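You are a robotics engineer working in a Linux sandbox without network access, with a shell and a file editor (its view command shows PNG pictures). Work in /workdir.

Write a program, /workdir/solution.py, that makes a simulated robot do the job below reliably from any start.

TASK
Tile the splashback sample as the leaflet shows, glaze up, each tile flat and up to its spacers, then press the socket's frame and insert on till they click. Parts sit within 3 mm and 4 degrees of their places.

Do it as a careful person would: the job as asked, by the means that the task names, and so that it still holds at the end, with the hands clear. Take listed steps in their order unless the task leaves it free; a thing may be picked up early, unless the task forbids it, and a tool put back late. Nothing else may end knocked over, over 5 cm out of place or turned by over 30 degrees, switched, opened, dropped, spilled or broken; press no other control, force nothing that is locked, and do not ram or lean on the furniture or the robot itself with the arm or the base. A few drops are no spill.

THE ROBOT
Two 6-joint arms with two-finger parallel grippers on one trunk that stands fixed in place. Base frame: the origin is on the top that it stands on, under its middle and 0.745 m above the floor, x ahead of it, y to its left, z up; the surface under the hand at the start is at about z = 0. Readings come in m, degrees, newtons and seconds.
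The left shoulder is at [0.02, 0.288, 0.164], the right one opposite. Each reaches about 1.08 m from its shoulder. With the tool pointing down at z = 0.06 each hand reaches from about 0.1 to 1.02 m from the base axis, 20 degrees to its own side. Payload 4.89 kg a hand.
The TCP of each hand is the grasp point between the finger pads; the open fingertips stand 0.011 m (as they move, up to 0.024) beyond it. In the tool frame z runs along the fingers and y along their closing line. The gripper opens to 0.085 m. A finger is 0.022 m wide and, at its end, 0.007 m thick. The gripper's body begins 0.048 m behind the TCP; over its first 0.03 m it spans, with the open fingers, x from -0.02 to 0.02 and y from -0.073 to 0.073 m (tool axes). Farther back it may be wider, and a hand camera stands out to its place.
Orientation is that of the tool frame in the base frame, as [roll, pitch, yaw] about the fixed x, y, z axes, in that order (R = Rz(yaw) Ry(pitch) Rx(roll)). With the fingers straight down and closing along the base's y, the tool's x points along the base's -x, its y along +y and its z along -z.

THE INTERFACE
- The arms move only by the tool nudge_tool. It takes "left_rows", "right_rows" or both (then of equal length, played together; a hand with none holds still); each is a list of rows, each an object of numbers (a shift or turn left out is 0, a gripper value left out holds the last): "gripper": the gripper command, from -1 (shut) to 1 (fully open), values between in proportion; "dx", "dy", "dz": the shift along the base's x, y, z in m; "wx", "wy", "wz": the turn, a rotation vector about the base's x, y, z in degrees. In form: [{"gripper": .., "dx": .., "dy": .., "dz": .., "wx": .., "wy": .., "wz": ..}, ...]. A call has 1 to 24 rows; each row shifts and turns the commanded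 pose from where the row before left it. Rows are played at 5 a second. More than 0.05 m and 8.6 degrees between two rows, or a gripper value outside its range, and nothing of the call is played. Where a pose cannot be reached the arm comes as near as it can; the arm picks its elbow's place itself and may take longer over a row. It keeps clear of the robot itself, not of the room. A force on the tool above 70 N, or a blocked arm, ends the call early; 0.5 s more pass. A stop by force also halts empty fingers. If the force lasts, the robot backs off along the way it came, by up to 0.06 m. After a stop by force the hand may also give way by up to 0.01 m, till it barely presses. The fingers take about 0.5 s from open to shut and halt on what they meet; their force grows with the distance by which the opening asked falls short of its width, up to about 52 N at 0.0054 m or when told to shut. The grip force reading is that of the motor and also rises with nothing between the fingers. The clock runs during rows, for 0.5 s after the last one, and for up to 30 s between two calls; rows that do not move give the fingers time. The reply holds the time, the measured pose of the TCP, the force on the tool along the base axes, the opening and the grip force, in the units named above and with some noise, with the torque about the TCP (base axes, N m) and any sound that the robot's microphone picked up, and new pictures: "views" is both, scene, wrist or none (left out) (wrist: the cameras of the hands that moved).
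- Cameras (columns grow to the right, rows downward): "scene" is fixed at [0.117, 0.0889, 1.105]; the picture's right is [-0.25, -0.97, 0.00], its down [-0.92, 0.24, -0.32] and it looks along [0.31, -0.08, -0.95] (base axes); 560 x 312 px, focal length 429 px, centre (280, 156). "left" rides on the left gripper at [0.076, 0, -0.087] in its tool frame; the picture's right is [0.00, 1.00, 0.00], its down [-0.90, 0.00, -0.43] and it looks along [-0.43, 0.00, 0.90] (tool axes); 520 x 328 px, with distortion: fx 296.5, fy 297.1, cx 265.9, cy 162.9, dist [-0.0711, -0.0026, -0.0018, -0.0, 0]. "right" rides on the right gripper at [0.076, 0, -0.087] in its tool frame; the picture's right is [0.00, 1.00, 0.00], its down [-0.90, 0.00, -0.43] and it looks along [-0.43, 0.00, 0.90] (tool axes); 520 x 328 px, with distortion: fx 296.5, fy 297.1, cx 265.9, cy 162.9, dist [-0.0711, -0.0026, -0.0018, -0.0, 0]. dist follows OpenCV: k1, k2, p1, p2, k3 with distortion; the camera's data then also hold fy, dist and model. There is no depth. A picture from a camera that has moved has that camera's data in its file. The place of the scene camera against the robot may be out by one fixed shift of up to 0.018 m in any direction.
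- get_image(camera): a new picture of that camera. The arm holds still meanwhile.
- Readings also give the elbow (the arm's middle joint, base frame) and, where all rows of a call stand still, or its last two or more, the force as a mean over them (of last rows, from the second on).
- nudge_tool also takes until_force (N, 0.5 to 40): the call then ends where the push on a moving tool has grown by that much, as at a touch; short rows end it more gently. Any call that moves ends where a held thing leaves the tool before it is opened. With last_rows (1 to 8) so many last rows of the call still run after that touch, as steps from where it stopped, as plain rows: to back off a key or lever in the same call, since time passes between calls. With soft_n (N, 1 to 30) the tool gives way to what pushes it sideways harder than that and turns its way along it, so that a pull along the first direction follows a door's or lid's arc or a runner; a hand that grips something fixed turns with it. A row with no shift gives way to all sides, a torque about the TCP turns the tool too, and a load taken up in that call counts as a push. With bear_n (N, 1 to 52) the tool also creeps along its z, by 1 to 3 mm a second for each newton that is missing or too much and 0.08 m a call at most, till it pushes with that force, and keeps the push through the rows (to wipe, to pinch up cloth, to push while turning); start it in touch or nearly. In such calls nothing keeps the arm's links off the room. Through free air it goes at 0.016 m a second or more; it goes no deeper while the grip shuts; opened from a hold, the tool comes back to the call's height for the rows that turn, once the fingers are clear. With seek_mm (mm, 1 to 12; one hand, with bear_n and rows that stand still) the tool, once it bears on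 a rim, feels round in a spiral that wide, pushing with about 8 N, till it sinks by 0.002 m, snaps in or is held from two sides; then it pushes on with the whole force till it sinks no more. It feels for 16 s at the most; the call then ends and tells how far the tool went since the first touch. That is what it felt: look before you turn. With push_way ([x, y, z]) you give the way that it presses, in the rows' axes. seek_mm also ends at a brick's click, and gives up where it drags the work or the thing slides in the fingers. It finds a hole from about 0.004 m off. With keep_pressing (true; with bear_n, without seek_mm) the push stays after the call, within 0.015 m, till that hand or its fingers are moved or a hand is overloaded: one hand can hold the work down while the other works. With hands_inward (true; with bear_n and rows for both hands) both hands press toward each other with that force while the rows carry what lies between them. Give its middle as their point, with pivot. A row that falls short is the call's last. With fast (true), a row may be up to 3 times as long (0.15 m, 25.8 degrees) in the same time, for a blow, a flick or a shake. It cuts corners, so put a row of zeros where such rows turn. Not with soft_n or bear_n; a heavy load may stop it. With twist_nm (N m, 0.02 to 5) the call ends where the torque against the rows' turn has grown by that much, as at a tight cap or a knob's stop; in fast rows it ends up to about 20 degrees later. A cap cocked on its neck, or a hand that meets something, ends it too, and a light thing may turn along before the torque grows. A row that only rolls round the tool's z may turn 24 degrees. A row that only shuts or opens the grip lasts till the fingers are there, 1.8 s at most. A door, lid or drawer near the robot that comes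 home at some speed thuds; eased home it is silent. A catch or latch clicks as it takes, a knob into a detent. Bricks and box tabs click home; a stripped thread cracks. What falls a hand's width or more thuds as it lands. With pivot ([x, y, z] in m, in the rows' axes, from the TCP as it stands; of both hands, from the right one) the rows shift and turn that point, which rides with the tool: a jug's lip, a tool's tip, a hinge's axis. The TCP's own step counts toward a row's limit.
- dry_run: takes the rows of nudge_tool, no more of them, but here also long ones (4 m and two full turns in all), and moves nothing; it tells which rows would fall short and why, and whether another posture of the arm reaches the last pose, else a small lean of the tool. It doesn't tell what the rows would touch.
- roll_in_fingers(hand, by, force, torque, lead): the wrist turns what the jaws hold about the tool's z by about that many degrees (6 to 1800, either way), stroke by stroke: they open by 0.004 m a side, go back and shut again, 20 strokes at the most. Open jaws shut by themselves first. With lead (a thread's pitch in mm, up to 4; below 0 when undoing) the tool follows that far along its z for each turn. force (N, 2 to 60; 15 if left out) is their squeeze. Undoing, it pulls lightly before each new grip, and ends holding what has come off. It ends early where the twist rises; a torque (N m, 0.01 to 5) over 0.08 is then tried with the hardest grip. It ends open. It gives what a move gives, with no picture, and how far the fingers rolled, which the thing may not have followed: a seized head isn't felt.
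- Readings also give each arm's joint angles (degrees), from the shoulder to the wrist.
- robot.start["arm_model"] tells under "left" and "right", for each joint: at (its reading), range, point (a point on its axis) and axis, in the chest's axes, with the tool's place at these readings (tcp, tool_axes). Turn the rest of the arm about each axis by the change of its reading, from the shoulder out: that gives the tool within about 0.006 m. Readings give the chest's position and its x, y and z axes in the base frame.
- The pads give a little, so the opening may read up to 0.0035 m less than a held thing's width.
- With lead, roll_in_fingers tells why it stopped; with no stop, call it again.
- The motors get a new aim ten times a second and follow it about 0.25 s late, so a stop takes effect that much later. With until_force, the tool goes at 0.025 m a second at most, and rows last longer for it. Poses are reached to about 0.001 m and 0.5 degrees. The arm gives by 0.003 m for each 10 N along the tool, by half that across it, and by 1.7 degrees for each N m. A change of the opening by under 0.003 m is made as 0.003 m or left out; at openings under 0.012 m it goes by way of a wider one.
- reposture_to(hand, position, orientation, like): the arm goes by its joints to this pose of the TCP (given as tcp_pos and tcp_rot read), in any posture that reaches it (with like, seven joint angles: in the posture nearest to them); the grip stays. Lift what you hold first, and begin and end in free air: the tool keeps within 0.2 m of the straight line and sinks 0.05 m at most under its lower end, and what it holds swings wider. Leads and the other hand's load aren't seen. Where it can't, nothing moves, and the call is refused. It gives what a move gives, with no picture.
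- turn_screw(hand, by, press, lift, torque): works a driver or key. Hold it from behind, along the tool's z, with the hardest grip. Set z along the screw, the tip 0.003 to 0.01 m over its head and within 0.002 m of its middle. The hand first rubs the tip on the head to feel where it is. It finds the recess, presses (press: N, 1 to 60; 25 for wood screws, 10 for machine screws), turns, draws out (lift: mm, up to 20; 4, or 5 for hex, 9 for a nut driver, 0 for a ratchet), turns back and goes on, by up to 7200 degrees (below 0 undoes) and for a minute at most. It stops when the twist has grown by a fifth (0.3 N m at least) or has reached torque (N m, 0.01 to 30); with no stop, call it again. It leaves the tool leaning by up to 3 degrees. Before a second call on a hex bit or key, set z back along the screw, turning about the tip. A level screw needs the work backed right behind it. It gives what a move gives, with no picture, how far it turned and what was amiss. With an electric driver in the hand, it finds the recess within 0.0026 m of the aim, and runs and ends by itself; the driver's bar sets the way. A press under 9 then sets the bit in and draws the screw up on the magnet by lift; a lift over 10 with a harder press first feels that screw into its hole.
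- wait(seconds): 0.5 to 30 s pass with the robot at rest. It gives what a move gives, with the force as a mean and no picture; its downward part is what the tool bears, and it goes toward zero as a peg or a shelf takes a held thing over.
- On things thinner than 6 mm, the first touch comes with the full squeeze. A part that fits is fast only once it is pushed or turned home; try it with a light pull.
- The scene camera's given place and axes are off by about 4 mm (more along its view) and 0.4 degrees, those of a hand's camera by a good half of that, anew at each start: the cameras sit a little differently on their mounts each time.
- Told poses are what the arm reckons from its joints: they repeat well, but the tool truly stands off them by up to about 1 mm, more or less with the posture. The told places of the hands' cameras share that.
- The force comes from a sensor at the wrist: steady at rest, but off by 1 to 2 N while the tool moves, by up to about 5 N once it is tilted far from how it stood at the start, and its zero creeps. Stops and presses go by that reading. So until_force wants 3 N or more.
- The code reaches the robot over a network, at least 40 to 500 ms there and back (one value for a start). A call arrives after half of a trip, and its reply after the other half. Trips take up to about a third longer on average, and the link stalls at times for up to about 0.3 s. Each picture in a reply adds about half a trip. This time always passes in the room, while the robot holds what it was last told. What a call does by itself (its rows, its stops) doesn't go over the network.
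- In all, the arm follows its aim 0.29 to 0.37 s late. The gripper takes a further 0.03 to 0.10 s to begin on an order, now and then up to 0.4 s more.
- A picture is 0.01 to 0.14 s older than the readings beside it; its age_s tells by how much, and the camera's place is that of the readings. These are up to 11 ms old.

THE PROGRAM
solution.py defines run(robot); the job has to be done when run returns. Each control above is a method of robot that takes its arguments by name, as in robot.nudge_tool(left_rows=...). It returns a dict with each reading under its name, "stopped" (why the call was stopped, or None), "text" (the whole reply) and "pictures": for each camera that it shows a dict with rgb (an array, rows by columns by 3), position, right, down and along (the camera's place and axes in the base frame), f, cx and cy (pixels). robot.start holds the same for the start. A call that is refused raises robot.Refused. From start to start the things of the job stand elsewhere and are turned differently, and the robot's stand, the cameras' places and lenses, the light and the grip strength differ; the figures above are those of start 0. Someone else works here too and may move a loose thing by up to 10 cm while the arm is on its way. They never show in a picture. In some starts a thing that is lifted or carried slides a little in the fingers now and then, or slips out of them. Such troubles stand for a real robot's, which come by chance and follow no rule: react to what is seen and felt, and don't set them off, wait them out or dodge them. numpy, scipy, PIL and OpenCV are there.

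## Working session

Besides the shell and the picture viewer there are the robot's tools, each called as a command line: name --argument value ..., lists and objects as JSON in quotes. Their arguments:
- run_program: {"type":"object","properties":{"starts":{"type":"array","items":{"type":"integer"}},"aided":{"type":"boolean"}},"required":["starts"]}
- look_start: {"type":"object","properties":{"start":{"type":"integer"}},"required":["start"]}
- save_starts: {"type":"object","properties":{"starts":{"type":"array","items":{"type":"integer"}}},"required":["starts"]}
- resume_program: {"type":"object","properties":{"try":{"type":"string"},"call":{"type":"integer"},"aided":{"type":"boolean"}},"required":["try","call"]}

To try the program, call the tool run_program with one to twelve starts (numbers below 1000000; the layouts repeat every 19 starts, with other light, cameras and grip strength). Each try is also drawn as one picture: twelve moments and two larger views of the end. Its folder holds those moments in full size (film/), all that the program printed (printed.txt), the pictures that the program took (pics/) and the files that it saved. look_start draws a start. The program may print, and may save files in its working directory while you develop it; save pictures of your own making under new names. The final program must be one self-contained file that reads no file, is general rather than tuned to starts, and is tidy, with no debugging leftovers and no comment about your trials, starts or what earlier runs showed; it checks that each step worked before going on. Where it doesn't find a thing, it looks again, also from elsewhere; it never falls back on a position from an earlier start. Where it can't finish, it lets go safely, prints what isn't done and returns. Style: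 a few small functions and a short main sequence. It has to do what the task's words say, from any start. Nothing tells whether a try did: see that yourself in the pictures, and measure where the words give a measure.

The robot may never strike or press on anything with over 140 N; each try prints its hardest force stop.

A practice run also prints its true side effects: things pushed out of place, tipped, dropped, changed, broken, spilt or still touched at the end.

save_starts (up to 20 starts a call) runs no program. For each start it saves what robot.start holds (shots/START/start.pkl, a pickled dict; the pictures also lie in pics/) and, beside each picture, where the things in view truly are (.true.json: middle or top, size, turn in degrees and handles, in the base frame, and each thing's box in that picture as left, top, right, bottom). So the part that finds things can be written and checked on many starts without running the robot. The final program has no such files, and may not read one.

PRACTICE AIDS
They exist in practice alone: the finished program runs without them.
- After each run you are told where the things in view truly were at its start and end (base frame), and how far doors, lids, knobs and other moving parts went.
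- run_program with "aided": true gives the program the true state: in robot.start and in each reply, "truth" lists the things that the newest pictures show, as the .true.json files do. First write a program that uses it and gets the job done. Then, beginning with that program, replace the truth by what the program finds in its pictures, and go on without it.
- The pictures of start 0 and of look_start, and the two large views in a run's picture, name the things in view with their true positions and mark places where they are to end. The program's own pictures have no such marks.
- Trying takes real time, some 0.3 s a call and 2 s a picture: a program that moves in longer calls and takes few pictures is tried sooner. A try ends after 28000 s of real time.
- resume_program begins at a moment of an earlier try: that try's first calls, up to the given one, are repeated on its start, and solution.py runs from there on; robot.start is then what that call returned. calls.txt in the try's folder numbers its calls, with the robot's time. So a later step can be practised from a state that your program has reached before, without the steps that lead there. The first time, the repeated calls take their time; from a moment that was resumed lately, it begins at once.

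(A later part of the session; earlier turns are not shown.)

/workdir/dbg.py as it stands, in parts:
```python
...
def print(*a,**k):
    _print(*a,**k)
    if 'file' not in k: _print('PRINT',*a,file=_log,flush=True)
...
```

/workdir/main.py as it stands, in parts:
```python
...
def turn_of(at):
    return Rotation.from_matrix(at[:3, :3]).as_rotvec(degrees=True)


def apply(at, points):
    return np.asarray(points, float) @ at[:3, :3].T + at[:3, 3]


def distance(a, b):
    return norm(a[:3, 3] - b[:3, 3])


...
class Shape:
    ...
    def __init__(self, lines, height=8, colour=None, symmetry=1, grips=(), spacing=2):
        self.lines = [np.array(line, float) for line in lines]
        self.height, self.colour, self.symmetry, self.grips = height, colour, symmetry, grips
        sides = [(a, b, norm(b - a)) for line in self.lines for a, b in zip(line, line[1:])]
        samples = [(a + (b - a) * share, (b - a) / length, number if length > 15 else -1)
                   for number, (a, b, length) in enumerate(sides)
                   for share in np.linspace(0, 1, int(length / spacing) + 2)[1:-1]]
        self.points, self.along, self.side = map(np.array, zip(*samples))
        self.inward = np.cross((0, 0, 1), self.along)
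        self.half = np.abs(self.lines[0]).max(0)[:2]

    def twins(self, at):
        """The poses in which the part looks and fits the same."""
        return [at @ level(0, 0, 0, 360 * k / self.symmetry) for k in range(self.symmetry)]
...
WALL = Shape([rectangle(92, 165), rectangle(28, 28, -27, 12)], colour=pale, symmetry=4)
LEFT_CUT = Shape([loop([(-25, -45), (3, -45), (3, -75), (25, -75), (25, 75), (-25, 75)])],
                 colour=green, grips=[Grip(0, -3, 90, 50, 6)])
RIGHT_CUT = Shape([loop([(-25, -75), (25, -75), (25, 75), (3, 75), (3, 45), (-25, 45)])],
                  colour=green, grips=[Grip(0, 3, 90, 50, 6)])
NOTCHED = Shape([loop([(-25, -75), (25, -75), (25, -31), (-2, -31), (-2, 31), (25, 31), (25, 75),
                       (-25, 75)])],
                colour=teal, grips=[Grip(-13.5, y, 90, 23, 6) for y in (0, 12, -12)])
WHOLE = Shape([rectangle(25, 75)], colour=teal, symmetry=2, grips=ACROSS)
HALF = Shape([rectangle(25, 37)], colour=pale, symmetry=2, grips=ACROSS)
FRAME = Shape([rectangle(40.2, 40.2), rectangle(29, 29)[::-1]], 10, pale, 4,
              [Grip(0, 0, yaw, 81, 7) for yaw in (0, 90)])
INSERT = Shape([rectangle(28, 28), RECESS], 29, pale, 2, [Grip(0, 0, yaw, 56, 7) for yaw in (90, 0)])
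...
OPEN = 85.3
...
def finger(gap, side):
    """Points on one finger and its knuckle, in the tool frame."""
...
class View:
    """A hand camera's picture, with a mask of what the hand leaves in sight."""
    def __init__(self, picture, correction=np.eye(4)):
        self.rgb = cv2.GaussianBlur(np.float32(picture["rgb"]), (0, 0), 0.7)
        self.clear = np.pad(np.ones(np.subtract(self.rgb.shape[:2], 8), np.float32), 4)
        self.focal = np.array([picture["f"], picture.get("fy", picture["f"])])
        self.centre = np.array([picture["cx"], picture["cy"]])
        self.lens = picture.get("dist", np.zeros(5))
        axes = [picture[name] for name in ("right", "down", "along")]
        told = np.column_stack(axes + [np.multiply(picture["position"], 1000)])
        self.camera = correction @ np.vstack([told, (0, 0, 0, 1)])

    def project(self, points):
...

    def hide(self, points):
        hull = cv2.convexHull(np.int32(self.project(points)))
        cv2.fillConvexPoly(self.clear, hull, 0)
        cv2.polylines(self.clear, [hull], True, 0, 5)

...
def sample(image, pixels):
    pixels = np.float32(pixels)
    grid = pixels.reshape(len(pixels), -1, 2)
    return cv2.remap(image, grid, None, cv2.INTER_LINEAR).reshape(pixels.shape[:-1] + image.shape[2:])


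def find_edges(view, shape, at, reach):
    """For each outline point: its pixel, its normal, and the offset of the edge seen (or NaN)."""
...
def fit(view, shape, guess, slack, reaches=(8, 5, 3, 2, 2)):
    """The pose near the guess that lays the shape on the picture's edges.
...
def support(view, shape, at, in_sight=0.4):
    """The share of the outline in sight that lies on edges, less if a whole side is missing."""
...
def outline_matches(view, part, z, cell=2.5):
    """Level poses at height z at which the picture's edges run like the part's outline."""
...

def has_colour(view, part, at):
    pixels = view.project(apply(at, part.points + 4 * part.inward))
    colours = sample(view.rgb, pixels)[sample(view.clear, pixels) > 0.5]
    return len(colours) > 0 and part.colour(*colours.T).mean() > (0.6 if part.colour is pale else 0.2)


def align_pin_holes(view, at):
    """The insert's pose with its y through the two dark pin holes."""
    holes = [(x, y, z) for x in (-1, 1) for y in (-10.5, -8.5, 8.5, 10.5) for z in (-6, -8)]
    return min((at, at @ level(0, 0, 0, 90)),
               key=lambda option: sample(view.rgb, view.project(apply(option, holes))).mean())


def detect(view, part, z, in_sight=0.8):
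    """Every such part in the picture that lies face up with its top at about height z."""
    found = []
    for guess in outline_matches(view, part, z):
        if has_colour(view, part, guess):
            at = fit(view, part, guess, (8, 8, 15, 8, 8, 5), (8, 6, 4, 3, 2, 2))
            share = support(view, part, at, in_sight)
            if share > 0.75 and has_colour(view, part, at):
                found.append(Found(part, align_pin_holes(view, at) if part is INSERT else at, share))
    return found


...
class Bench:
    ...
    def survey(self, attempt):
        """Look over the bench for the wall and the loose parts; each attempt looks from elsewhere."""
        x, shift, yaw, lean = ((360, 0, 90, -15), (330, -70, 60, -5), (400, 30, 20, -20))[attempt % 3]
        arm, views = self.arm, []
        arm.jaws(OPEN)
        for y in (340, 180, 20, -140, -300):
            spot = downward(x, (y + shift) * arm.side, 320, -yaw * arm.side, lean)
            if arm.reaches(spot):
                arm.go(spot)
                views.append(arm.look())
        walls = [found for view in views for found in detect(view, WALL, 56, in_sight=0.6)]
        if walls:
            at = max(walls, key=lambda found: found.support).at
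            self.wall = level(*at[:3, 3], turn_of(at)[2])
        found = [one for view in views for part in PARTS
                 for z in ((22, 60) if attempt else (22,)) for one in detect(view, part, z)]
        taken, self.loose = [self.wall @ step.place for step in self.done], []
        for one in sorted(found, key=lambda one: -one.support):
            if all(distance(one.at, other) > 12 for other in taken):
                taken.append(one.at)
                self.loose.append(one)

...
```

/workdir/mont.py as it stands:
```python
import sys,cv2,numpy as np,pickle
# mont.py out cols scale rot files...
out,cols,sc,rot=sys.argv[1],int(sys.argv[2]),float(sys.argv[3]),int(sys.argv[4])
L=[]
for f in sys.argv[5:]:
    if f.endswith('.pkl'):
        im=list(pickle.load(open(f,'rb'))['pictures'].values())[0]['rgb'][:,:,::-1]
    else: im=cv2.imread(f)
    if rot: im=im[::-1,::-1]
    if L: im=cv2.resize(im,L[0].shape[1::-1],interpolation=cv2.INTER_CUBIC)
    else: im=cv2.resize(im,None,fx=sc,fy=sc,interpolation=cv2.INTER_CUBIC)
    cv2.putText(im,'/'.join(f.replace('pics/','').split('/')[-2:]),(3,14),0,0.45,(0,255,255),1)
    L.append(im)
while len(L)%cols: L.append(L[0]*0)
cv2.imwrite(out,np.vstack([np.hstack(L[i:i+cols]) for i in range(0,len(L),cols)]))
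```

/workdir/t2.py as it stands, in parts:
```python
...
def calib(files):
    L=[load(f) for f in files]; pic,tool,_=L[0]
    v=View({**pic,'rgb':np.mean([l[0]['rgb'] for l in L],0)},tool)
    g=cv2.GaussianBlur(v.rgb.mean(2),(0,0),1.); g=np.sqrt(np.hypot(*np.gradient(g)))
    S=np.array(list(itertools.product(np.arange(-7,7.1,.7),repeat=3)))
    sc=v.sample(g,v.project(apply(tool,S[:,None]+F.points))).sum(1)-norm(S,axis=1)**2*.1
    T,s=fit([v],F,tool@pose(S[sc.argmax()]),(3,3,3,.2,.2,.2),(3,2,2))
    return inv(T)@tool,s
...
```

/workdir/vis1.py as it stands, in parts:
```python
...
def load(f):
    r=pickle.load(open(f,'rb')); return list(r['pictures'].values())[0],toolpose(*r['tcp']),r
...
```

```bash
cd /workdir && sed -n 340,375p main.py && cat vis1.py t2.py && cat runs/007_start3/solution.py | head -80
```

```text
        for first in range(0, len(rows), 24):
            self.reply = self.robot.nudge_tool(**{self.name + "_rows": rows[first:first + 24]}, **options)
            if self.reply["stopped"]:
                return False
        return True

    def reaches(self, *goals):
        rows = self.rows(goals, mm=1000, degrees=45)
        return "every row is in reach" in self.robot.dry_run(**{self.name + "_rows": rows})["text"]

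    def go(self, *goals):
        if not self.play(self.rows(goals) + [self.row()]) or not near(self.at, goals[-1], 5, 3):
            raise Setback(self.reply["stopped"] or f"the {self.name} hand fell short of its goal")

    def settle(self, goal):
        """Go to the goal and take up what error is left."""
        self.go(goal)
        for _ in range(4):
            shift, turn = goal[:3, 3] - self.at[:3, 3], turn_of(goal @ inv(self.at))
            shift, turn = shift * (np.abs(shift) > 0.5), turn * (np.abs(turn) > 0.3)
            if not shift.any() and not turn.any():
                return
            self.play([self.row(0.5 * shift, 0.5 * turn), self.row()])

    def shift(self, way, pace=20, **options):
        count = int(norm(way) / pace) + 1
        return self.play([self.row(np.divide(way, count))] * count, **options)

    def feel(self, way, pace=1.2, force=4):
        """Move until the hand or its load touches something; True if it did."""
        return not self.shift(way, pace, until_force=force)

    def jaws(self, gap):
        self.play([{"gripper": float(np.clip(gap / 42.5 - 1, -1, 1))}, self.row()])

    def picture(self):
import cv2, numpy as np, pickle, glob
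from numpy.linalg import inv, norm
from scipy.spatial.transform import Rotation

def pose(shift=(0,0,0), turn=(0,0,0)):
    T=np.eye(4); T[:3,:3]=Rotation.from_rotvec(turn,degrees=True).as_matrix(); T[:3,3]=shift; return T
def turn_of(T): return Rotation.from_matrix(T[:3,:3]).as_rotvec(degrees=True)
def apply(T,p): return np.asarray(p,float)@T[:3,:3].T+T[:3,3]
def rect(a,b,z=0,x=0): return [(x-a,-b,z),(x+a,-b,z),(x+a,b,z),(x-a,b,z),(x-a,-b,z)]
class Shape:
    def __init__(s,lines,thick=0,step=2.):
        P,T,E=[],[],[]
        k=0
        for line in lines:
            for a,b in zip(np.array(line[:-1],float),np.array(line[1:],float)):
                L=norm(b-a); t=(b-a)/L
                for d in (np.linspace(2,L-2,int(L/step)) if L>6 else [L/2]):
                    P.append(a+t*d); T.append(t); E.append(k)
                k+=L>6
            k+=L<=6
        s.points,s.along,s.edge=map(np.array,(P,T,E)); s.thick=thick
class View:
    def __init__(s,pic,tool=None,fix=np.eye(4)):
        s.pic=pic
        C=np.eye(4); C[:3]=np.array([pic['right'],pic['down'],pic['along'],pic['position']*1000]).T
        s.tool=tool; s.camera=tool@fix@inv(tool)@C
        rgb=cv2.GaussianBlur(pic['rgb'].astype(np.float32),(0,0),0.7)
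        s.rgb=rgb
    def project(s,X):
        p=s.pic; c=apply(inv(s.camera),X); z=np.maximum(c[...,2],1)
        x=np.clip(c[...,0]/z,-1.3,1.3); y=np.clip(c[...,1]/z,-1.3,1.3)
        k1,k2,p1,p2,k3=p['dist']; r=x*x+y*y; k=1+k1*r+k2*r*r+k3*r**3
        return np.stack([p['f']*(x*k+2*p1*x*y+p2*(r+2*x*x))+p['cx'], p['fy']*(y*k+p1*(r+2*y*y)+2*p2*x*y)+p['cy']],-1)
    def sample(s,img,uv):
        uv=uv.astype(np.float32); return cv2.remap(img,uv[...,0],uv[...,1],cv2.INTER_LINEAR)
def toolpose(p,R):
    T=np.eye(4); T[:3,:3]=R.as_matrix(); T[:3,3]=np.array(p)*1000; return T
def load(f):
    r=pickle.load(open(f,'rb')); return list(r['pictures'].values())[0],toolpose(*r['tcp']),r
GAMMA=1.0
def edges(v,shape,T,reach):
    X=apply(T,shape.points); uv=v.project(X)
    t=v.project(apply(T,shape.points+shape.along))-uv; t/=norm(t,axis=1,keepdims=True)+1e-9
    n=np.c_[-t[:,1],t[:,0]]
    s=np.arange(-np.ceil(reach)-1,np.ceil(reach)+1.1,0.5)
    line=uv[:,None]+s[None,:,None]*n[:,None]
    prof=sum(v.sample(v.rgb,line+k*t[:,None]) for k in (-1.5,0,1.5))/3
    g=norm(prof[:,2:]-prof[:,:-2],axis=2); s=s[1:-1]
    peak=(g[:,1:-1]>=g[:,:-2])&(g[:,1:-1]>g[:,2:])&(g[:,1:-1]>5)
    i=np.argmax(peak*np.sqrt(g[:,1:-1])*np.exp(-(s[1:-1]/reach)**2),1)+1; a=np.arange(len(g))
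    off=s[i]+0.25*(g[a,i+1]-g[a,i-1])/(2*g[a,i]-g[a,i-1]-g[a,i+1]+1e-6)
    ok=peak[a,i-1]&(uv>4).all(1)&(uv<np.array([515,323])).all(1)
    return uv,n,off,ok
def fit(views,shape,guess,slack,reaches=(8,5,3,2,2)):
    d=np.zeros(6); W=np.diag(1/np.array(slack,float)**2)
    at=lambda d: guess@pose(d[:3],d[3:])
    for reach in reaches:
        J,r,K=[],[],[]
        for v in views:
            uv,n,off,ok=edges(v,shape,at(d),reach)
            J.append(np.array([((v.project(apply(at(d+e*.1),shape.points))-uv)*n).sum(1)*10 for e in np.eye(6)]).T[ok]); r.append(off[ok]); K.append(np.where(ok)[0])
        J,r=np.vstack(J),np.concatenate(r); step=np.zeros(6)
        for sc in (reach,reach/2,reach/4,reach/4):
            w=1/(1+((r-J@step)/sc)**2)**2/1.5
            step=np.linalg.solve(J.T*w@J+W,J.T@(w*r)-W@d)
        d+=step
    return at(d),np.sum(np.abs(r-J@step)<0.8)/len(shape.points)/len(views)
def edge_res(v,shape,T,reach=3):
    uv,n,off,ok=edges(v,shape,T,reach)
    out=np.cross(shape.along,[0,0,1]); sc=((v.project(apply(T,shape.points+out))-uv)*n).sum(1)
    return np.array([np.median((off/sc)[ok&(shape.edge==k)]) if (ok&(shape.edge==k)).sum()>2 else np.nan for k in range(shape.edge.max()+1)])
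def draw(v,items,S=2):
    im=cv2.resize(v.pic['rgb'],None,fx=S,fy=S,interpolation=cv2.INTER_CUBIC)[:,:,::-1].copy()
    for sh,T in items:
        for u in (v.project(apply(T,sh.points))+.5)*S-.5: cv2.circle(im,(int(round(u[0])),int(round(u[1]))),0,(0,0,255),1)
    return im
from t1 import *
import itertools,os
F=fingers(near=9.3)
def calib(files):
    L=[load(f) for f in files]; pic,tool,_=L[0]
    v=View({**pic,'rgb':np.mean([l[0]['rgb'] for l in L],0)},tool)
    g=cv2.GaussianBlur(v.rgb.mean(2),(0,0),1.); g=np.sqrt(np.hypot(*np.gradient(g)))
    S=np.array(list(itertools.product(np.arange(-7,7.1,.7),repeat=3)))
    sc=v.sample(g,v.project(apply(tool,S[:,None]+F.points))).sum(1)-norm(S,axis=1)**2*.1
    T,s=fit([v],F,tool@pose(S[sc.argmax()]),(3,3,3,.2,.2,.2),(3,2,2))
    return inv(T)@tool,s
def box(a,b,z,x=0): return rect(a,b,z,x)
WALL=Shape([rect(92,165),rect(28,28,12,-26.5),rect(25,25,12,-26.5)[::-1]])
FRAME=Shape([rect(40.5,40.5),rect(28.5,28.5)[::-1]])
circ=[(19.5*np.cos(a),-19.5*np.sin(a),0) for a in np.linspace(0,2*np.pi,41)]
INS=Shape([rect(28,28),circ])
z=lambda l:[(x,y,0) for x,y in l+l[:1]]
GL=Shape([z([(-25,-47),(3,-47),(3,-75),(25,-75),(25,75),(-25,75)])])
GR=Shape([z([(-25,-75),(25,-75),(25,75),(3,75),(3,47),(-25,47)])])
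NO=Shape([z([(-25,-75),(25,-75),(25,-30),(-3,-30),(-3,30),(25,30),(25,75),(-25,75)])])
HA=Shape([rect(25,37)])
if __name__=='__main__':
  E={}
  for d in sorted(glob.glob('runs/007*')):
    fix={h:calib([f'{d}/{n}.pkl' for n in (f'wall{h}',f'ov{h}',f'ov{h}M')]) for h in 'LR'}
    for n,h,name,sh,top in [('wallL','L','sample wall block',WALL,56),('wallR','R','sample wall block',WALL,56),('ovL','L','left corner cut tile',GL,24),('ovR','R','right corner cut tile',GR,24),('ovR','R','notched tile',NO,24),('ovL','L','half tile',HA,24),('frameLo','R','socket frame',FRAME,None),('insertLo','R','socket insert',INS,None)]:
        if not os.path.exists(f'{d}/{n}.pkl'): continue
        pic,tool,r=load(f'{d}/{n}.pkl'); v=View(pic,tool,fix[h][0])
        t=[t for t in r['all'] if t['name']==name][0]
        if t['tilt']: continue
        G=pose((t['centre'][0]*1000,t['centre'][1]*1000,top or t['foot_top_z'][1]*1000),(0,0,t['yaw']+90))
        T,s=fit([v],sh,G,(3,3,3 if sh in (WALL,FRAME,INS) else .3,.1,.1,2),(5,3,2,2)); D=inv(G)@T
        e=edge_res(v,sh,T); E.setdefault(name,[]).append(np.r_[D[:3,3],s,e])
        if sh in(WALL,FRAME,INS): print(d[9:],n,round(fix[h][1],2),D[:3,3],turn_of(D)[2].round(2),round(s,2),e.round(1))
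  for k,e in E.items(): print(k,np.nanmedian(e,0),np.nanstd(e,0)[:3])
import numpy as np, pickle
from scipy.spatial.transform import Rotation as Rot
def down(yaw=0., tilt=0.):
    return Rot.from_euler('z', yaw, degrees=True)*Rot.from_euler('y', -tilt, degrees=True)*Rot.from_euler('xyz',[180,0,180],degrees=True)
def G(w): return float(np.clip(w/0.0425-1,-1,1))
def tip(w): 
    s=0.6508-(0.085-w)/2/0.05715
    return 0.011+0.05715*(np.sqrt(1-s*s)-0.7593)
class Arm:
    def __init__(s, robot, side):
        s.robot=robot; s.side=side; s.r=robot.start
        if side+'_tcp_pos' not in s.r: s.r=robot.wait(seconds=0.5)
        s.sync()
    def meas(s): return np.array(s.r[s.side+'_tcp_pos']), Rot.from_euler('xyz', s.r[s.side+'_tcp_rot'], degrees=True)
    def sync(s): s.p,s.R=s.meas()
    def get(s,k): return np.array(s.r[s.side+'_'+k])
    def show(s,tag=''):
        print(tag, s.side[0], *[f"{k[:5]}={s.r[s.side+'_'+k]}" for k in ('tcp_pos','tcp_rot','force','moment','finger_gap','grasp_force')], (s.r['stopped'] or '')[:90], {k:v for k,v in s.r.items() if not k.startswith(('left_','right_','chest')) and 'allow' not in k and 'so far' not in k and k not in('time','text','pictures','stopped','truth','arm_model')} or '')
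    def rows(s, rows, **kw):
        s.r=s.robot.nudge_tool(**{s.side+'_rows':rows}, **kw); return s.r
    def move(s,p=None,R=None,g=None,step=0.04,hold=0,**kw):
        p=s.p if p is None else np.array(p,float); R=s.R if R is None else R
        d=p-s.p; w=(R*s.R.inv()).as_rotvec(degrees=True)
        n=max(1,int(np.ceil(max(np.linalg.norm(d)/step,np.linalg.norm(w)/8))))
        row=dict(zip(('dx','dy','dz','wx','wy','wz'),map(float,np.r_[d,w]/n)))
        if g is not None: row['gripper']=float(g)
        rows=[row]*n+[{'dx':0.}]*hold
        for i in range(0,len(rows),24):
            s.rows(rows[i:i+24],**kw)
            if s.r['stopped'] or 'out of reach' in s.r['text']:
                s.sync(); return False
        s.p=p; s.R=R
        return True
    def fine(s,p,R,n=2,**kw):
        s.move(p,R,**kw); s.show(' fine0')
        for i in range(n):
            q,Q=s.meas()
            s.move(s.p+np.array(p)-q,R*Q.inv()*s.R); s.show(' fine')
    def by(s,d,**kw): return s.move(s.p+np.array(d),**kw)
    def grip(s,g):
        s.rows([{'gripper':float(g)},{'dx':0.}])
    def pic(s,name=None):
        r=s.robot.get_image(camera=s.side)
        if name:
            for t in r.get('truth',[]):
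                if name in t['name']: print('   TRUE',t['name'],t['centre'],t['yaw'],t['tilt'],t['foot_top_z'])
        return r
def row(a,b,Ra,Rb):
    return dict(zip(('dx','dy','dz','wx','wy','wz'),map(float,np.r_[np.array(b)-a,(Rb*Ra.inv()).as_rotvec(degrees=True)])))
def run(robot):
    L=Arm(robot,'left'); R=Arm(robot,'right')
    T={t['name']:t for t in robot.start['truth']}
    log=open('log.txt','w')
    def save(A,n):
        r=A.pic(); r['tcp']=A.meas(); r['gap']=A.get('finger_gap'); r['all']=robot.start['truth']; pickle.dump(r,open(n+'.pkl','wb'))
    def reach(A,n):
        c=np.array(T[n]['centre']); c[2]+=0.01 if 'frame' in n else 0.025
        ok=[]
        for k in range(4):
            yaw=(T[n]['yaw']+90*k+180)%360-180
            up=np.r_[c[:2],0.14]
            r=robot.dry_run(**{A.side+'_rows':[row(A.p,up,A.R,down(yaw)),row(up,c,down(yaw),down(yaw))]})
            print(A.side,n,c[:2],yaw,r['text'].replace('hand would fall short','')[:90],file=log)
            if 'every row' in r['text']: ok.append(yaw)
        if ok:
            yaw=min(ok,key=abs)
            A.move(np.r_[c[:2],0.14],down(yaw),hold=1); save(A,n[7:]+'Hi')
            A.move(np.r_[c[:2],0.08],down(yaw),hold=1); save(A,n[7:]+'Lo')
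            A.move(np.r_[c[:2],0.14])
    w=np.array(T['sample wall block']['centre'])
    L.move([0.33,0.12,0.33],down(-90,-15),hold=1); save(L,'ovLM')
    L.move([w[0],w[1]+0.04,0.19],down(-90),hold=1); save(L,'wallL')
    L.move([0.38,0.38,0.33],down(-90,-15),hold=1); save(L,'ovL')
    L.move([0.45,0.4,0.33],down(-90,0))
    R.move([0.38,-0.34,0.33],down(90,-15),hold=1); save(R,'ovR')
    R.move([0.30,-0.08,0.33],down(90,-15),hold=1); save(R,'ovRM')
    R.move([w[0],w[1]-0.04,0.19],down(90),hold=1); save(R,'wallR')
    R.move([0.35,-0.1,0.2],down(45,0))
    L.move([0.39,0.02,0.66],down(-90,0)); print(L.r['left_joint angles'],L.r['left_tcp_pos'],file=log)
    reach(R,'socket frame')
```

```bash
cd /workdir && python3 mont.py v/a.png 2 1.5 0 runs/007_start3/ov{L,LM,R,RM}.pkl
```

```text
(no output)
```

View /workdir/v/a.png

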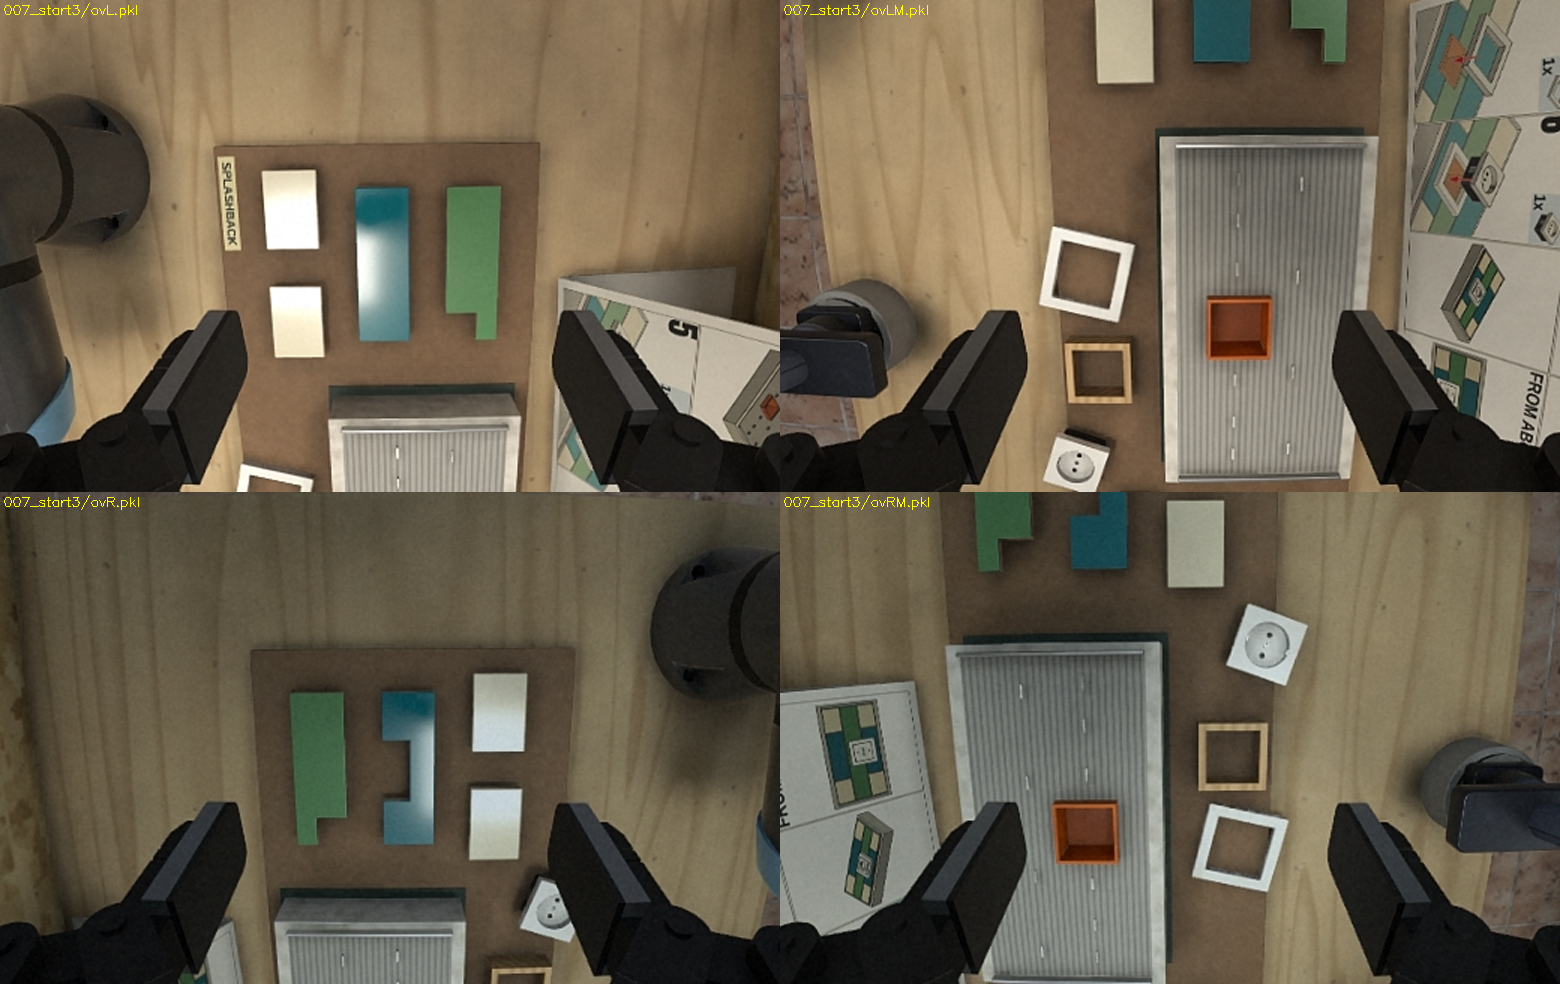

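```bash
cd /workdir && sed -n 326,340p main.py && cat > t4.py <<'EOF'
import main as M, vis1, t2, glob, time, numpy as np, pickle
from main import *
np.set_printoptions(precision=2,suppress=True,linewidth=170)
NM={'left corner cut tile':LEFT_CUT,'right corner cut tile':RIGHT_CUT,'notched tile':NOTCHED,'whole tile':WHOLE,'half tile':HALF,'socket frame':FRAME,'socket insert':INSERT}
def face(P):
    g=np.array(list(product(np.arange(-80,80,2.),repeat=2)))
    ins=np.array([cv2.pointPolygonTest(np.float32(P.lines[0][:,:2]),tuple(p),True) for p in g])>3.5
    for l in P.lines[1:]: ins&=np.array([cv2.pointPolygonTest(np.float32(l[:,:2]),tuple(p),True) for p in g])<-3.5
    return np.c_[g[ins],np.zeros(ins.sum())]
F={n:face(P) for n,P in NM.items()}
out=[]
for d in sorted(glob.glob('runs/007*')):
    fix={h:t2.calib([f'{d}/{n}.pkl' for n in (f'wall{h}',f'ov{h}',f'ov{h}M')])[0] for h in 'LR'}
    for n in 'ovL ovLM ovR ovRM'.split():
        pic,tool,r=vis1.load(f'{d}/{n}.pkl'); v=View(pic,tool@fix[n[2]]@inv(tool))
        for s in (1,-1): v.hide(apply(tool,finger(OPEN,s)))
        gr=np.float32(norm(np.concatenate(np.gradient(v.rgb,axis=(0,1)),2),axis=2))
        for name,P in NM.items():
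            for g in outline_matches(v,P,22):
                if not has_colour(v,P,g): continue
                at=fit(v,P,g,(5,5,3,4,4,3),(5,4,3,2,2)); s=support(v,P,at,0.8)
                if s<0.6: continue
                c=apply(at,(0,0,-P.height/2))
                i,t=min([(i,t) for i,t in enumerate(r['all']) if t['name']==name] or [(-1,dict(centre=[0,0,0],yaw=0))],key=lambda it:norm(np.array(it[1]['centre'])*1000-c))
                e=c-np.array(t['centre'])*1000; ey=(turn_of(at)[2]-t['yaw']-90+180/P.symmetry)%(360/P.symmetry)-180/P.symmetry
                good=norm(e)<14 and abs(ey)<5
                px=v.project(apply(at,F[name])); vis=sample(v.clear,px)>.5
                gg=sample(gr,px)[vis]; col=P.colour(*sample(v.rgb,px)[vis].T).mean()
                pe=v.project(apply(at,P.points)); ve=sample(v.clear,pe)>.5
                ge=sample(gr,pe)[ve]
                out.append((name,good,d[9:],n,np.r_[s,col,np.percentile(gg,[50,90,97]),np.percentile(ge,[10,25,50])],e))
pickle.dump(out,open('v/t4.pkl','wb'))
for name in NM:
    for good in (True,False):
        A=np.array([o[4] for o in out if o[0]==name and o[1]==good])
        if len(A): print(name,good,len(A),'\n  min',A.min(0),'\n  med',np.median(A,0),'\n  max',A.max(0))
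    E=np.array([o[5] for o in out if o[0]==name and o[1]]); print('  err',E.mean(0),E.std(0))
EOF
time python3 t4.py
```

```text
        return dict(zip(("dx", "dy", "dz", "wx", "wy", "wz"), values))

    def rows(self, goals, mm=40, degrees=8):
        """Rows along straight lines through the goals; the wrist turns by way of its middle."""
        middle, path = downward(0, 0, 0, -40 * self.side), [self.at]
        for goal in goals:
            ends = [np.r_[at[:3, 3], turn_of(at @ inv(middle))] for at in (path[-1], goal)]
            span = ends[1] - ends[0]
            count = int(max(norm(span[:3]) / mm, norm(span[3:]) / degrees)) + 1
            path += [pose(v[:3], v[3:]) @ middle for v in np.linspace(*ends, count + 1)[1:]]
        return [self.row(b[:3, 3] - a[:3, 3], turn_of(b @ inv(a))) for a, b in zip(path, path[1:])]

    def play(self, rows, **options):
        """Play the rows; False if something stopped them."""
        for first in range(0, len(rows), 24):
left corner cut tile True 8 
  min [ 0.85  1.    0.96  1.62  2.08 13.45 16.47 18.61] 
  med [ 0.86  1.    1.25  2.01  2.59 18.21 20.77 23.52] 
  max [ 0.98  1.    1.7   2.72  3.38 19.93 27.36 30.84]
left corner cut tile False 22 
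  min [ 0.6   0.08  0.85  1.95  4.13  1.33 12.81 18.88] 
  med [ 0.61  0.93  1.56  2.73  6.38  2.17 16.62 22.97] 
  max [ 0.76  0.93 10.32 30.46 55.02  9.52 24.15 33.94]
  err [-0.76 -0.58  0.49] [0.6  1.09 0.86]
right corner cut tile True 8 
  min [ 0.69  1.    0.81  1.57  2.29 12.97 16.66 19.59] 
  med [ 0.91  1.    1.33  2.17  3.2  16.36 19.27 22.06] 
  max [ 0.99  1.    2.04  3.23  4.08 27.07 30.75 34.09]
right corner cut tile False 20 
  min [ 0.6   0.09  0.84  1.73  2.95  1.12  6.54 18.01] 
  med [ 0.62  0.93  1.36  2.37  5.02  2.1  17.09 22.92] 
  max [ 0.73  0.93  5.98 33.66 54.96  4.32 23.02 33.84]
  err [-0.35 -0.25 -0.14] [0.68 0.81 0.93]
notched tile True 8 
  min [ 0.86  0.54  2.36  4.93  6.49 16.98 18.9  24.28] 
  med [ 0.99  0.7   3.93 13.02 15.82 20.45 23.87 31.76] 
  max [ 1.    1.    5.25 15.14 31.9  34.45 38.74 59.1 ]
notched tile False 4 
  min [ 0.63  0.67  3.02  9.74 11.97  4.33 15.43 17.56] 
  med [ 0.69  0.79  6.08 13.86 19.63  9.44 20.2  27.14] 
  max [ 0.77  0.93  8.71 18.23 27.45  9.94 21.23 28.06]
  err [-0.08  0.67 -4.54] [0.58 1.2  1.25]
whole tile True 8 
  min [ 1.    0.45  2.24  4.54  5.93 16.76 17.48 20.79] 
  med [ 1.    0.72  3.13 11.26 13.47 21.03 24.71 31.  ] 
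  max [ 1.    1.    7.13 15.35 25.39 24.55 35.32 63.81]
whole tile False 27 
  min [ 0.6   0.08  1.05  3.73  8.16  1.1   2.2  12.62] 
  med [ 0.73  0.48  4.11 16.71 31.82  2.22 10.48 21.59] 
  max [ 0.88  0.82  7.29 31.62 86.69  8.15 34.01 42.83]
  err [-0.53 -1.76 -4.97] [0.42 1.04 1.04]
half tile True 38 
  min [ 1.    1.    0.4   0.98  1.27 59.66 62.79 67.22] 
  med [ 1.    1.    1.66  3.78  4.83 75.17 79.34 86.6 ] 
  max [  1.     1.     2.69   6.23   8.08  99.14 102.84 110.19]
half tile False 61 
  min [ 0.6   0.33  2.38  8.57  9.36  1.34  4.32 10.42] 
  med [ 0.72  0.97  8.21 30.65 42.01  6.57 10.7  29.09] 
  max [ 0.96  1.   16.43 70.78 98.91 21.17 64.86 79.54]
  err [-0.74 -0.35 -2.19] [0.71 0.96 1.11]
socket frame True 10 
  min [ 1.    1.    1.76  2.92  3.4  49.19 53.25 63.88] 
  med [ 1.    1.    2.75  5.48  7.3  57.88 66.38 78.26] 
  max [ 1.    1.    4.14  8.49 10.4  72.16 90.93 98.24]
socket frame False 3 
  min [ 0.76  0.46 14.76 23.25 25.05  7.12  9.84 15.09] 
  med [ 0.88  0.6  19.18 31.95 33.65  8.42 12.43 21.21] 
  max [ 0.93  0.61 23.07 43.85 50.12 12.09 16.43 22.06]
  err [ 0.06 -0.67  0.77] [0.62 1.05 0.95]
socket insert True 2 
  min [ 1.    1.    1.53  2.64  5.05 25.1  46.67 53.39] 
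  med [ 1.    1.    1.73  5.32  7.55 26.55 46.9  69.01] 
  max [ 1.    1.    1.93  8.01 10.04 28.   47.14 84.63]
socket insert False 15 
  min [ 0.62  0.66  0.99  3.01  3.92  0.59  4.11 13.72] 
  med [ 0.83  1.    2.82 11.39 14.47 20.81 45.51 66.67] 
  max [  1.     1.    14.76  44.41  48.76  35.8   66.56 102.46]
  err [-2.84  1.04 -7.06] [1.96 0.4  1.35]
real	1m14.354s
user	1m13.500s
sys	0m1.032s
```

```bash
cd /workdir && python3 - <<'EOF'
import pickle,glob,numpy as np,cv2
import vis1,t2
from main import *
np.set_printoptions(precision=1,suppress=True,linewidth=170)
r=pickle.load(open('runs/007_start3/ovL.pkl','rb'))
for t in r['all']: print({k:v for k,v in t.items() if k in('name','size','centre','foot_top_z')})
ims=[]
for d in sorted(glob.glob('runs/007*'))[:6]:
    fix={h:t2.calib([f'{d}/{n}.pkl' for n in (f'wall{h}',f'ov{h}',f'ov{h}M')])[0] for h in 'LR'}
    for n,P in (('ovL',LEFT_CUT),('ovR',RIGHT_CUT)):
        pic,tool,r=vis1.load(f'{d}/{n}.pkl'); v=View(pic,tool@fix[n[2]]@inv(tool))
        at=max((fit(v,P,g,(5,5,3,4,4,3),(5,4,3,2,2)) for g in outline_matches(v,P,22) if has_colour(v,P,g)),key=lambda a:support(v,P,a))
        px,nn,off=find_edges(v,P,at,3); sc=((v.project(apply(at,P.points-P.inward))-px)*nn).sum(1)
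        print(d,n,np.array([np.nanmedian((off/sc)[P.side==k]) for k in range(6)]),at[2,3].round(1),turn_of(at))
        g=np.stack(np.broadcast_arrays(np.arange(-35,35,.25)[:,None],np.arange(-85,85,.25),0),-1)
        im=sample(v.rgb,v.project(apply(at,g))).clip(0,255).astype(np.uint8)[:,:,::-1].copy()
        for p in P.points: cv2.circle(im,(int((p[1]+85)*4),int((p[0]+35)*4)),1,(0,0,255),-1)
        ims.append(im)
cv2.imwrite('v/a.png',np.vstack([np.hstack(ims[i:i+2]) for i in range(0,6,2)]))
EOF
```

```text
{'name': 'sample wall block', 'centre': [0.406, 0.025, 0.04], 'size': [0.33, 0.184, 0.057], 'foot_top_z': [0.011, 0.068]}
{'name': 'left corner cut tile', 'centre': [0.45, 0.33, 0.02], 'size': [0.15, 0.05, 0.008], 'foot_top_z': [0.016, 0.024]}
{'name': 'right corner cut tile', 'centre': [0.455, -0.28, 0.02], 'size': [0.15, 0.05, 0.008], 'foot_top_z': [0.016, 0.024]}
{'name': 'whole tile', 'centre': [0.365, 0.329, 0.02], 'size': [0.15, 0.05, 0.008], 'foot_top_z': [0.016, 0.024]}
{'name': 'notched tile', 'centre': [0.37, -0.281, 0.02], 'size': [0.15, 0.05, 0.008], 'foot_top_z': [0.016, 0.024]}
{'name': 'half tile', 'centre': [0.28, 0.384, 0.02], 'size': [0.074, 0.05, 0.008], 'foot_top_z': [0.016, 0.024]}
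{'name': 'half tile', 'centre': [0.281, 0.274, 0.02], 'size': [0.074, 0.05, 0.008], 'foot_top_z': [0.016, 0.024]}
{'name': 'half tile', 'centre': [0.285, -0.226, 0.02], 'size': [0.074, 0.05, 0.008], 'foot_top_z': [0.016, 0.024]}
{'name': 'half tile', 'centre': [0.286, -0.336, 0.02], 'size': [0.074, 0.05, 0.008], 'foot_top_z': [0.016, 0.024]}
{'name': 'socket frame', 'centre': [0.238, 0.06, 0.014], 'size': [0.081, 0.081, 0.01], 'foot_top_z': [0.009, 0.019]}
{'name': 'socket insert', 'centre': [0.222, -0.139, 0.024], 'size': [0.056, 0.056, 0.029], 'foot_top_z': [0.009, 0.038]}
{'name': 'splashback leaflet', 'centre': [0.646, 0.108, 0.133], 'size': [0.42, 0.193, 0.265], 'foot_top_z': [0.0, 0.265]}
{'name': 'tiling kit board', 'centre': [0.363, 0.024, 0.016], 'size': [0.84, 0.31, 0.031], 'foot_top_z': [0.0, 0.031]}
runs/007_start10 ovL [ 0.9 -2.2 -0.1  0.   0.1  0.1] 25.9 [ 1.   1.7 -1.1]
runs/007_start10 ovR [ 0.2  0.1 -0.2 -1.8  1.5  0. ] 23.9 [ 0.5  2.  -1.3]
runs/007_start11 ovL [ 1.2 -1.7 -0.   0.   0.2 -0. ] 24.6 [0.3 2.7 0.3]
runs/007_start11 ovR [ 0.1  0.  -0.4 -1.6  1.3  0.1] 23.7 [0.7 3.9 0.1]
runs/007_start2 ovL [ 0.6 -2.2 -0.3  0.   0.1  0.1] 23.1 [-0.9  3.6  2.3]
runs/007_start2 ovR [ 0.1  0.  -0.1 -2.   1.1  0.1] 25.3 [-1.3  1.4  2.1]
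runs/007_start3 ovL [ 1.4 -1.9 -0.3  0.   0.3 -0. ] 23.6 [0.8 3.  0.8]
runs/007_start3 ovR [ 0.1  0.  -0.5 -2.3  0.8  0. ] 24.1 [-0.   2.8  0.5]
runs/007_start4 ovL [ 1.3 -2.1 -0.1  0.   0.3  0. ] 24.7 [0.7 0.9 0.3]
runs/007_start4 ovR [ 0.2 -0.  -0.  -2.7  2.5  0.1] 22.5 [ 1.3 -0.7  0.4]
runs/007_start6 ovL [ 1.  -1.7 -0.3  0.   0.3  0.1] 24.8 [ 0.1  2.4 -0.9]
runs/007_start6 ovR [ 0.  -0.1  0.  -1.3  1.7 -0. ] 24.1 [-0.7  3.2 -1.3]
```

View /workdir/v/a.png

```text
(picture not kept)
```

```bash
cd /workdir && python3 - <<'EOF'
s=open('main.py').read()
s=s.replace("(-25, -45), (3, -45), (3, -75)","(-25, -46), (4.5, -46), (4.5, -75)").replace("(3, 75), (3, 45), (-25, 45)","(4.5, 75), (4.5, 46), (-25, 46)")
s=s.replace('''        self.half = np.abs(self.lines[0]).max(0)[:2]
''','''        self.half = np.abs(self.lines[0]).max(0)[:2]
        self.face = self.points + 5 * self.inward
        self.face = self.face[norm(self.face[:, None] - self.points, axis=2).min(1) > 4]
''')
a=s.index('def has_colour'); b=s.index('def align_pin_holes')
s=s[:a]+'''def has_colour(view, part, at):
    colours = view.read(view.rgb, apply(at, part.face))
    return len(colours) > 0 and part.colour(*colours.T).mean() > (0.6 if part.colour is pale else 0.2)


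def stands_out(view, part, at):
    """Whether the outline is sharp all round and the face inside it plain."""
    outline, face = (view.read(view.slope, apply(at, points)) for points in (part.points, part.face))
    return np.percentile(outline, 12) > np.percentile(face, 85)


'''+s[b:]
s=s.replace('''            at = fit(view, part, guess, (8, 8, 15, 8, 8, 5), (8, 6, 4, 3, 2, 2))
            share = support(view, part, at, in_sight)
            if share > 0.75 and has_colour(view, part, at):''','''            at = fit(view, part, guess, (6, 6, 6, 6, 6, 4), (8, 6, 4, 3, 2, 2))
            share = support(view, part, at, in_sight)
            if share > 0.8 and (part is WALL or stands_out(view, part, at)):''')
s=s.replace('''        self.clear = np.pad(''','''        self.slope = norm(np.dstack(np.gradient(self.rgb, axis=(0, 1))), axis=2)
        self.clear = np.pad(''')
s=s.replace('''    def hide(self, points):''','''    def read(self, image, points):
        """The image's values at those of the points that are in sight."""
        pixels = self.project(points)
        return sample(image, pixels)[sample(self.clear, pixels) > 0.5]

    def hide(self, points):''')
s=s.replace("if all(distance(one.at, other) > 12 for other in taken)","if all(distance(one.at, other) > 25 for other in taken)")
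open('main.py','w').write(s)
EOF
time python3 t3.py; cat main.py dbg.py > solution.py
```

```text
runs/007_start10 9 [('sample w', '1/0.94 2/0.84'), ('left cor', '2/1.00'), ('right co', '1/1.00'), ('whole ti', '5/1.00'), ('notched ', '9/1.00'), ('half til', '3/1.00'), ('half til', '4/1.00'), ('half til', '3/1.00 2/1.00'), ('half til', '2/1.00'), ('socket f', '1/1.00 1/1.00 2/1.00'), ('socket i', 'MISS')]
  BAD ovRM half tile [169.6 140.   15.6] 147 -35 0.93
runs/007_start11 9 [('sample w', 'MISS'), ('left cor', '1/1.00'), ('right co', '1/1.00'), ('whole ti', '6/1.00'), ('notched ', '4/1.00'), ('half til', '1/1.00'), ('half til', '1/1.00'), ('half til', '3/1.00'), ('half til', '3/1.00'), ('socket f', '1/1.00'), ('socket i', 'MISS')]
  BAD ovLM half tile [153.8 219.7  34.5] 109 -29 0.86
runs/007_start2 10 [('sample w', '1/0.87'), ('left cor', '2/1.00'), ('right co', '1/1.00'), ('whole ti', '10/1.00'), ('notched ', '3/0.97'), ('half til', '5/1.00'), ('half til', '3/1.00 4/1.00'), ('half til', '2/1.00'), ('half til', '2/1.00'), ('socket f', '2/1.00'), ('socket i', '2/1.00 4/1.00')]
runs/007_start3 10 [('sample w', '1/0.97 1/0.86'), ('left cor', '2/1.00'), ('right co', '1/1.00'), ('whole ti', '9/1.00'), ('notched ', '8/0.86'), ('half til', '5/1.00'), ('half til', '5/1.00'), ('half til', '5/1.00 4/1.00'), ('half til', '5/1.00'), ('socket f', '2/1.00 1/1.00'), ('socket i', '9/0.99 3/1.00')]
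  BAD ovR whole tile [ 390.1 -244.6   14. ] 610 0 0.87
  BAD ovR half tile [238.7 -70.4  12.3] 137 38 0.92
  BAD ovR socket insert [246.5 -77.8  15.6] 11 0 1.0
runs/007_start4 10 [('sample w', '3/0.84 3/0.83'), ('left cor', '3/1.00'), ('right co', '3/1.00'), ('whole ti', '5/1.00'), ('notched ', '5/0.85'), ('half til', '3/1.00'), ('half til', '4/1.00'), ('half til', '2/1.00 2/1.00'), ('half til', '2/1.00'), ('socket f', 'MISS'), ('socket i', '9/0.99 1/1.00')]
runs/007_start6 10 [('sample w', '1/0.96'), ('left cor', '1/1.00'), ('right co', '2/1.00'), ('whole ti', '7/1.00'), ('notched ', '4/0.99'), ('half til', '1/1.00'), ('half til', '1/1.00 2/1.00'), ('half til', '1/1.00'), ('half til', '3/1.00'), ('socket f', 'MISS'), ('socket i', 'MISS')]
  BAD ovLM half tile [224.2 135.1  39.7] 194 11 0.92
  BAD ovR whole tile [ 389.5 -242.9   11.5] 608 0 0.88
runs/007_start7 11 [('sample w', '2/0.98 3/0.82'), ('left cor', '2/1.00'), ('right co', '2/1.00'), ('whole ti', '5/1.00'), ('notched ', '8/1.00'), ('half til', '6/1.00'), ('half til', '4/1.00'), ('half til', '4/1.00 1/1.00'), ('half til', '3/1.00'), ('socket f', '2/1.00 1/1.00'), ('socket i', '3/1.00')]
  BAD ovLM half tile [126.3 171.8  34.9] 157 -11 0.81
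runs/007_start8 10 [('sample w', '2/0.83'), ('left cor', '2/1.00'), ('right co', '2/1.00'), ('whole ti', '7/1.00'), ('notched ', '4/1.00'), ('half til', '2/1.00'), ('half til', '3/1.00 2/1.00'), ('half til', 'MISS'), ('half til', '2/1.00'), ('socket f', '2/1.00'), ('socket i', '2/1.00')]
real	1m21.656s
user	1m20.361s
sys	0m0.967s
```

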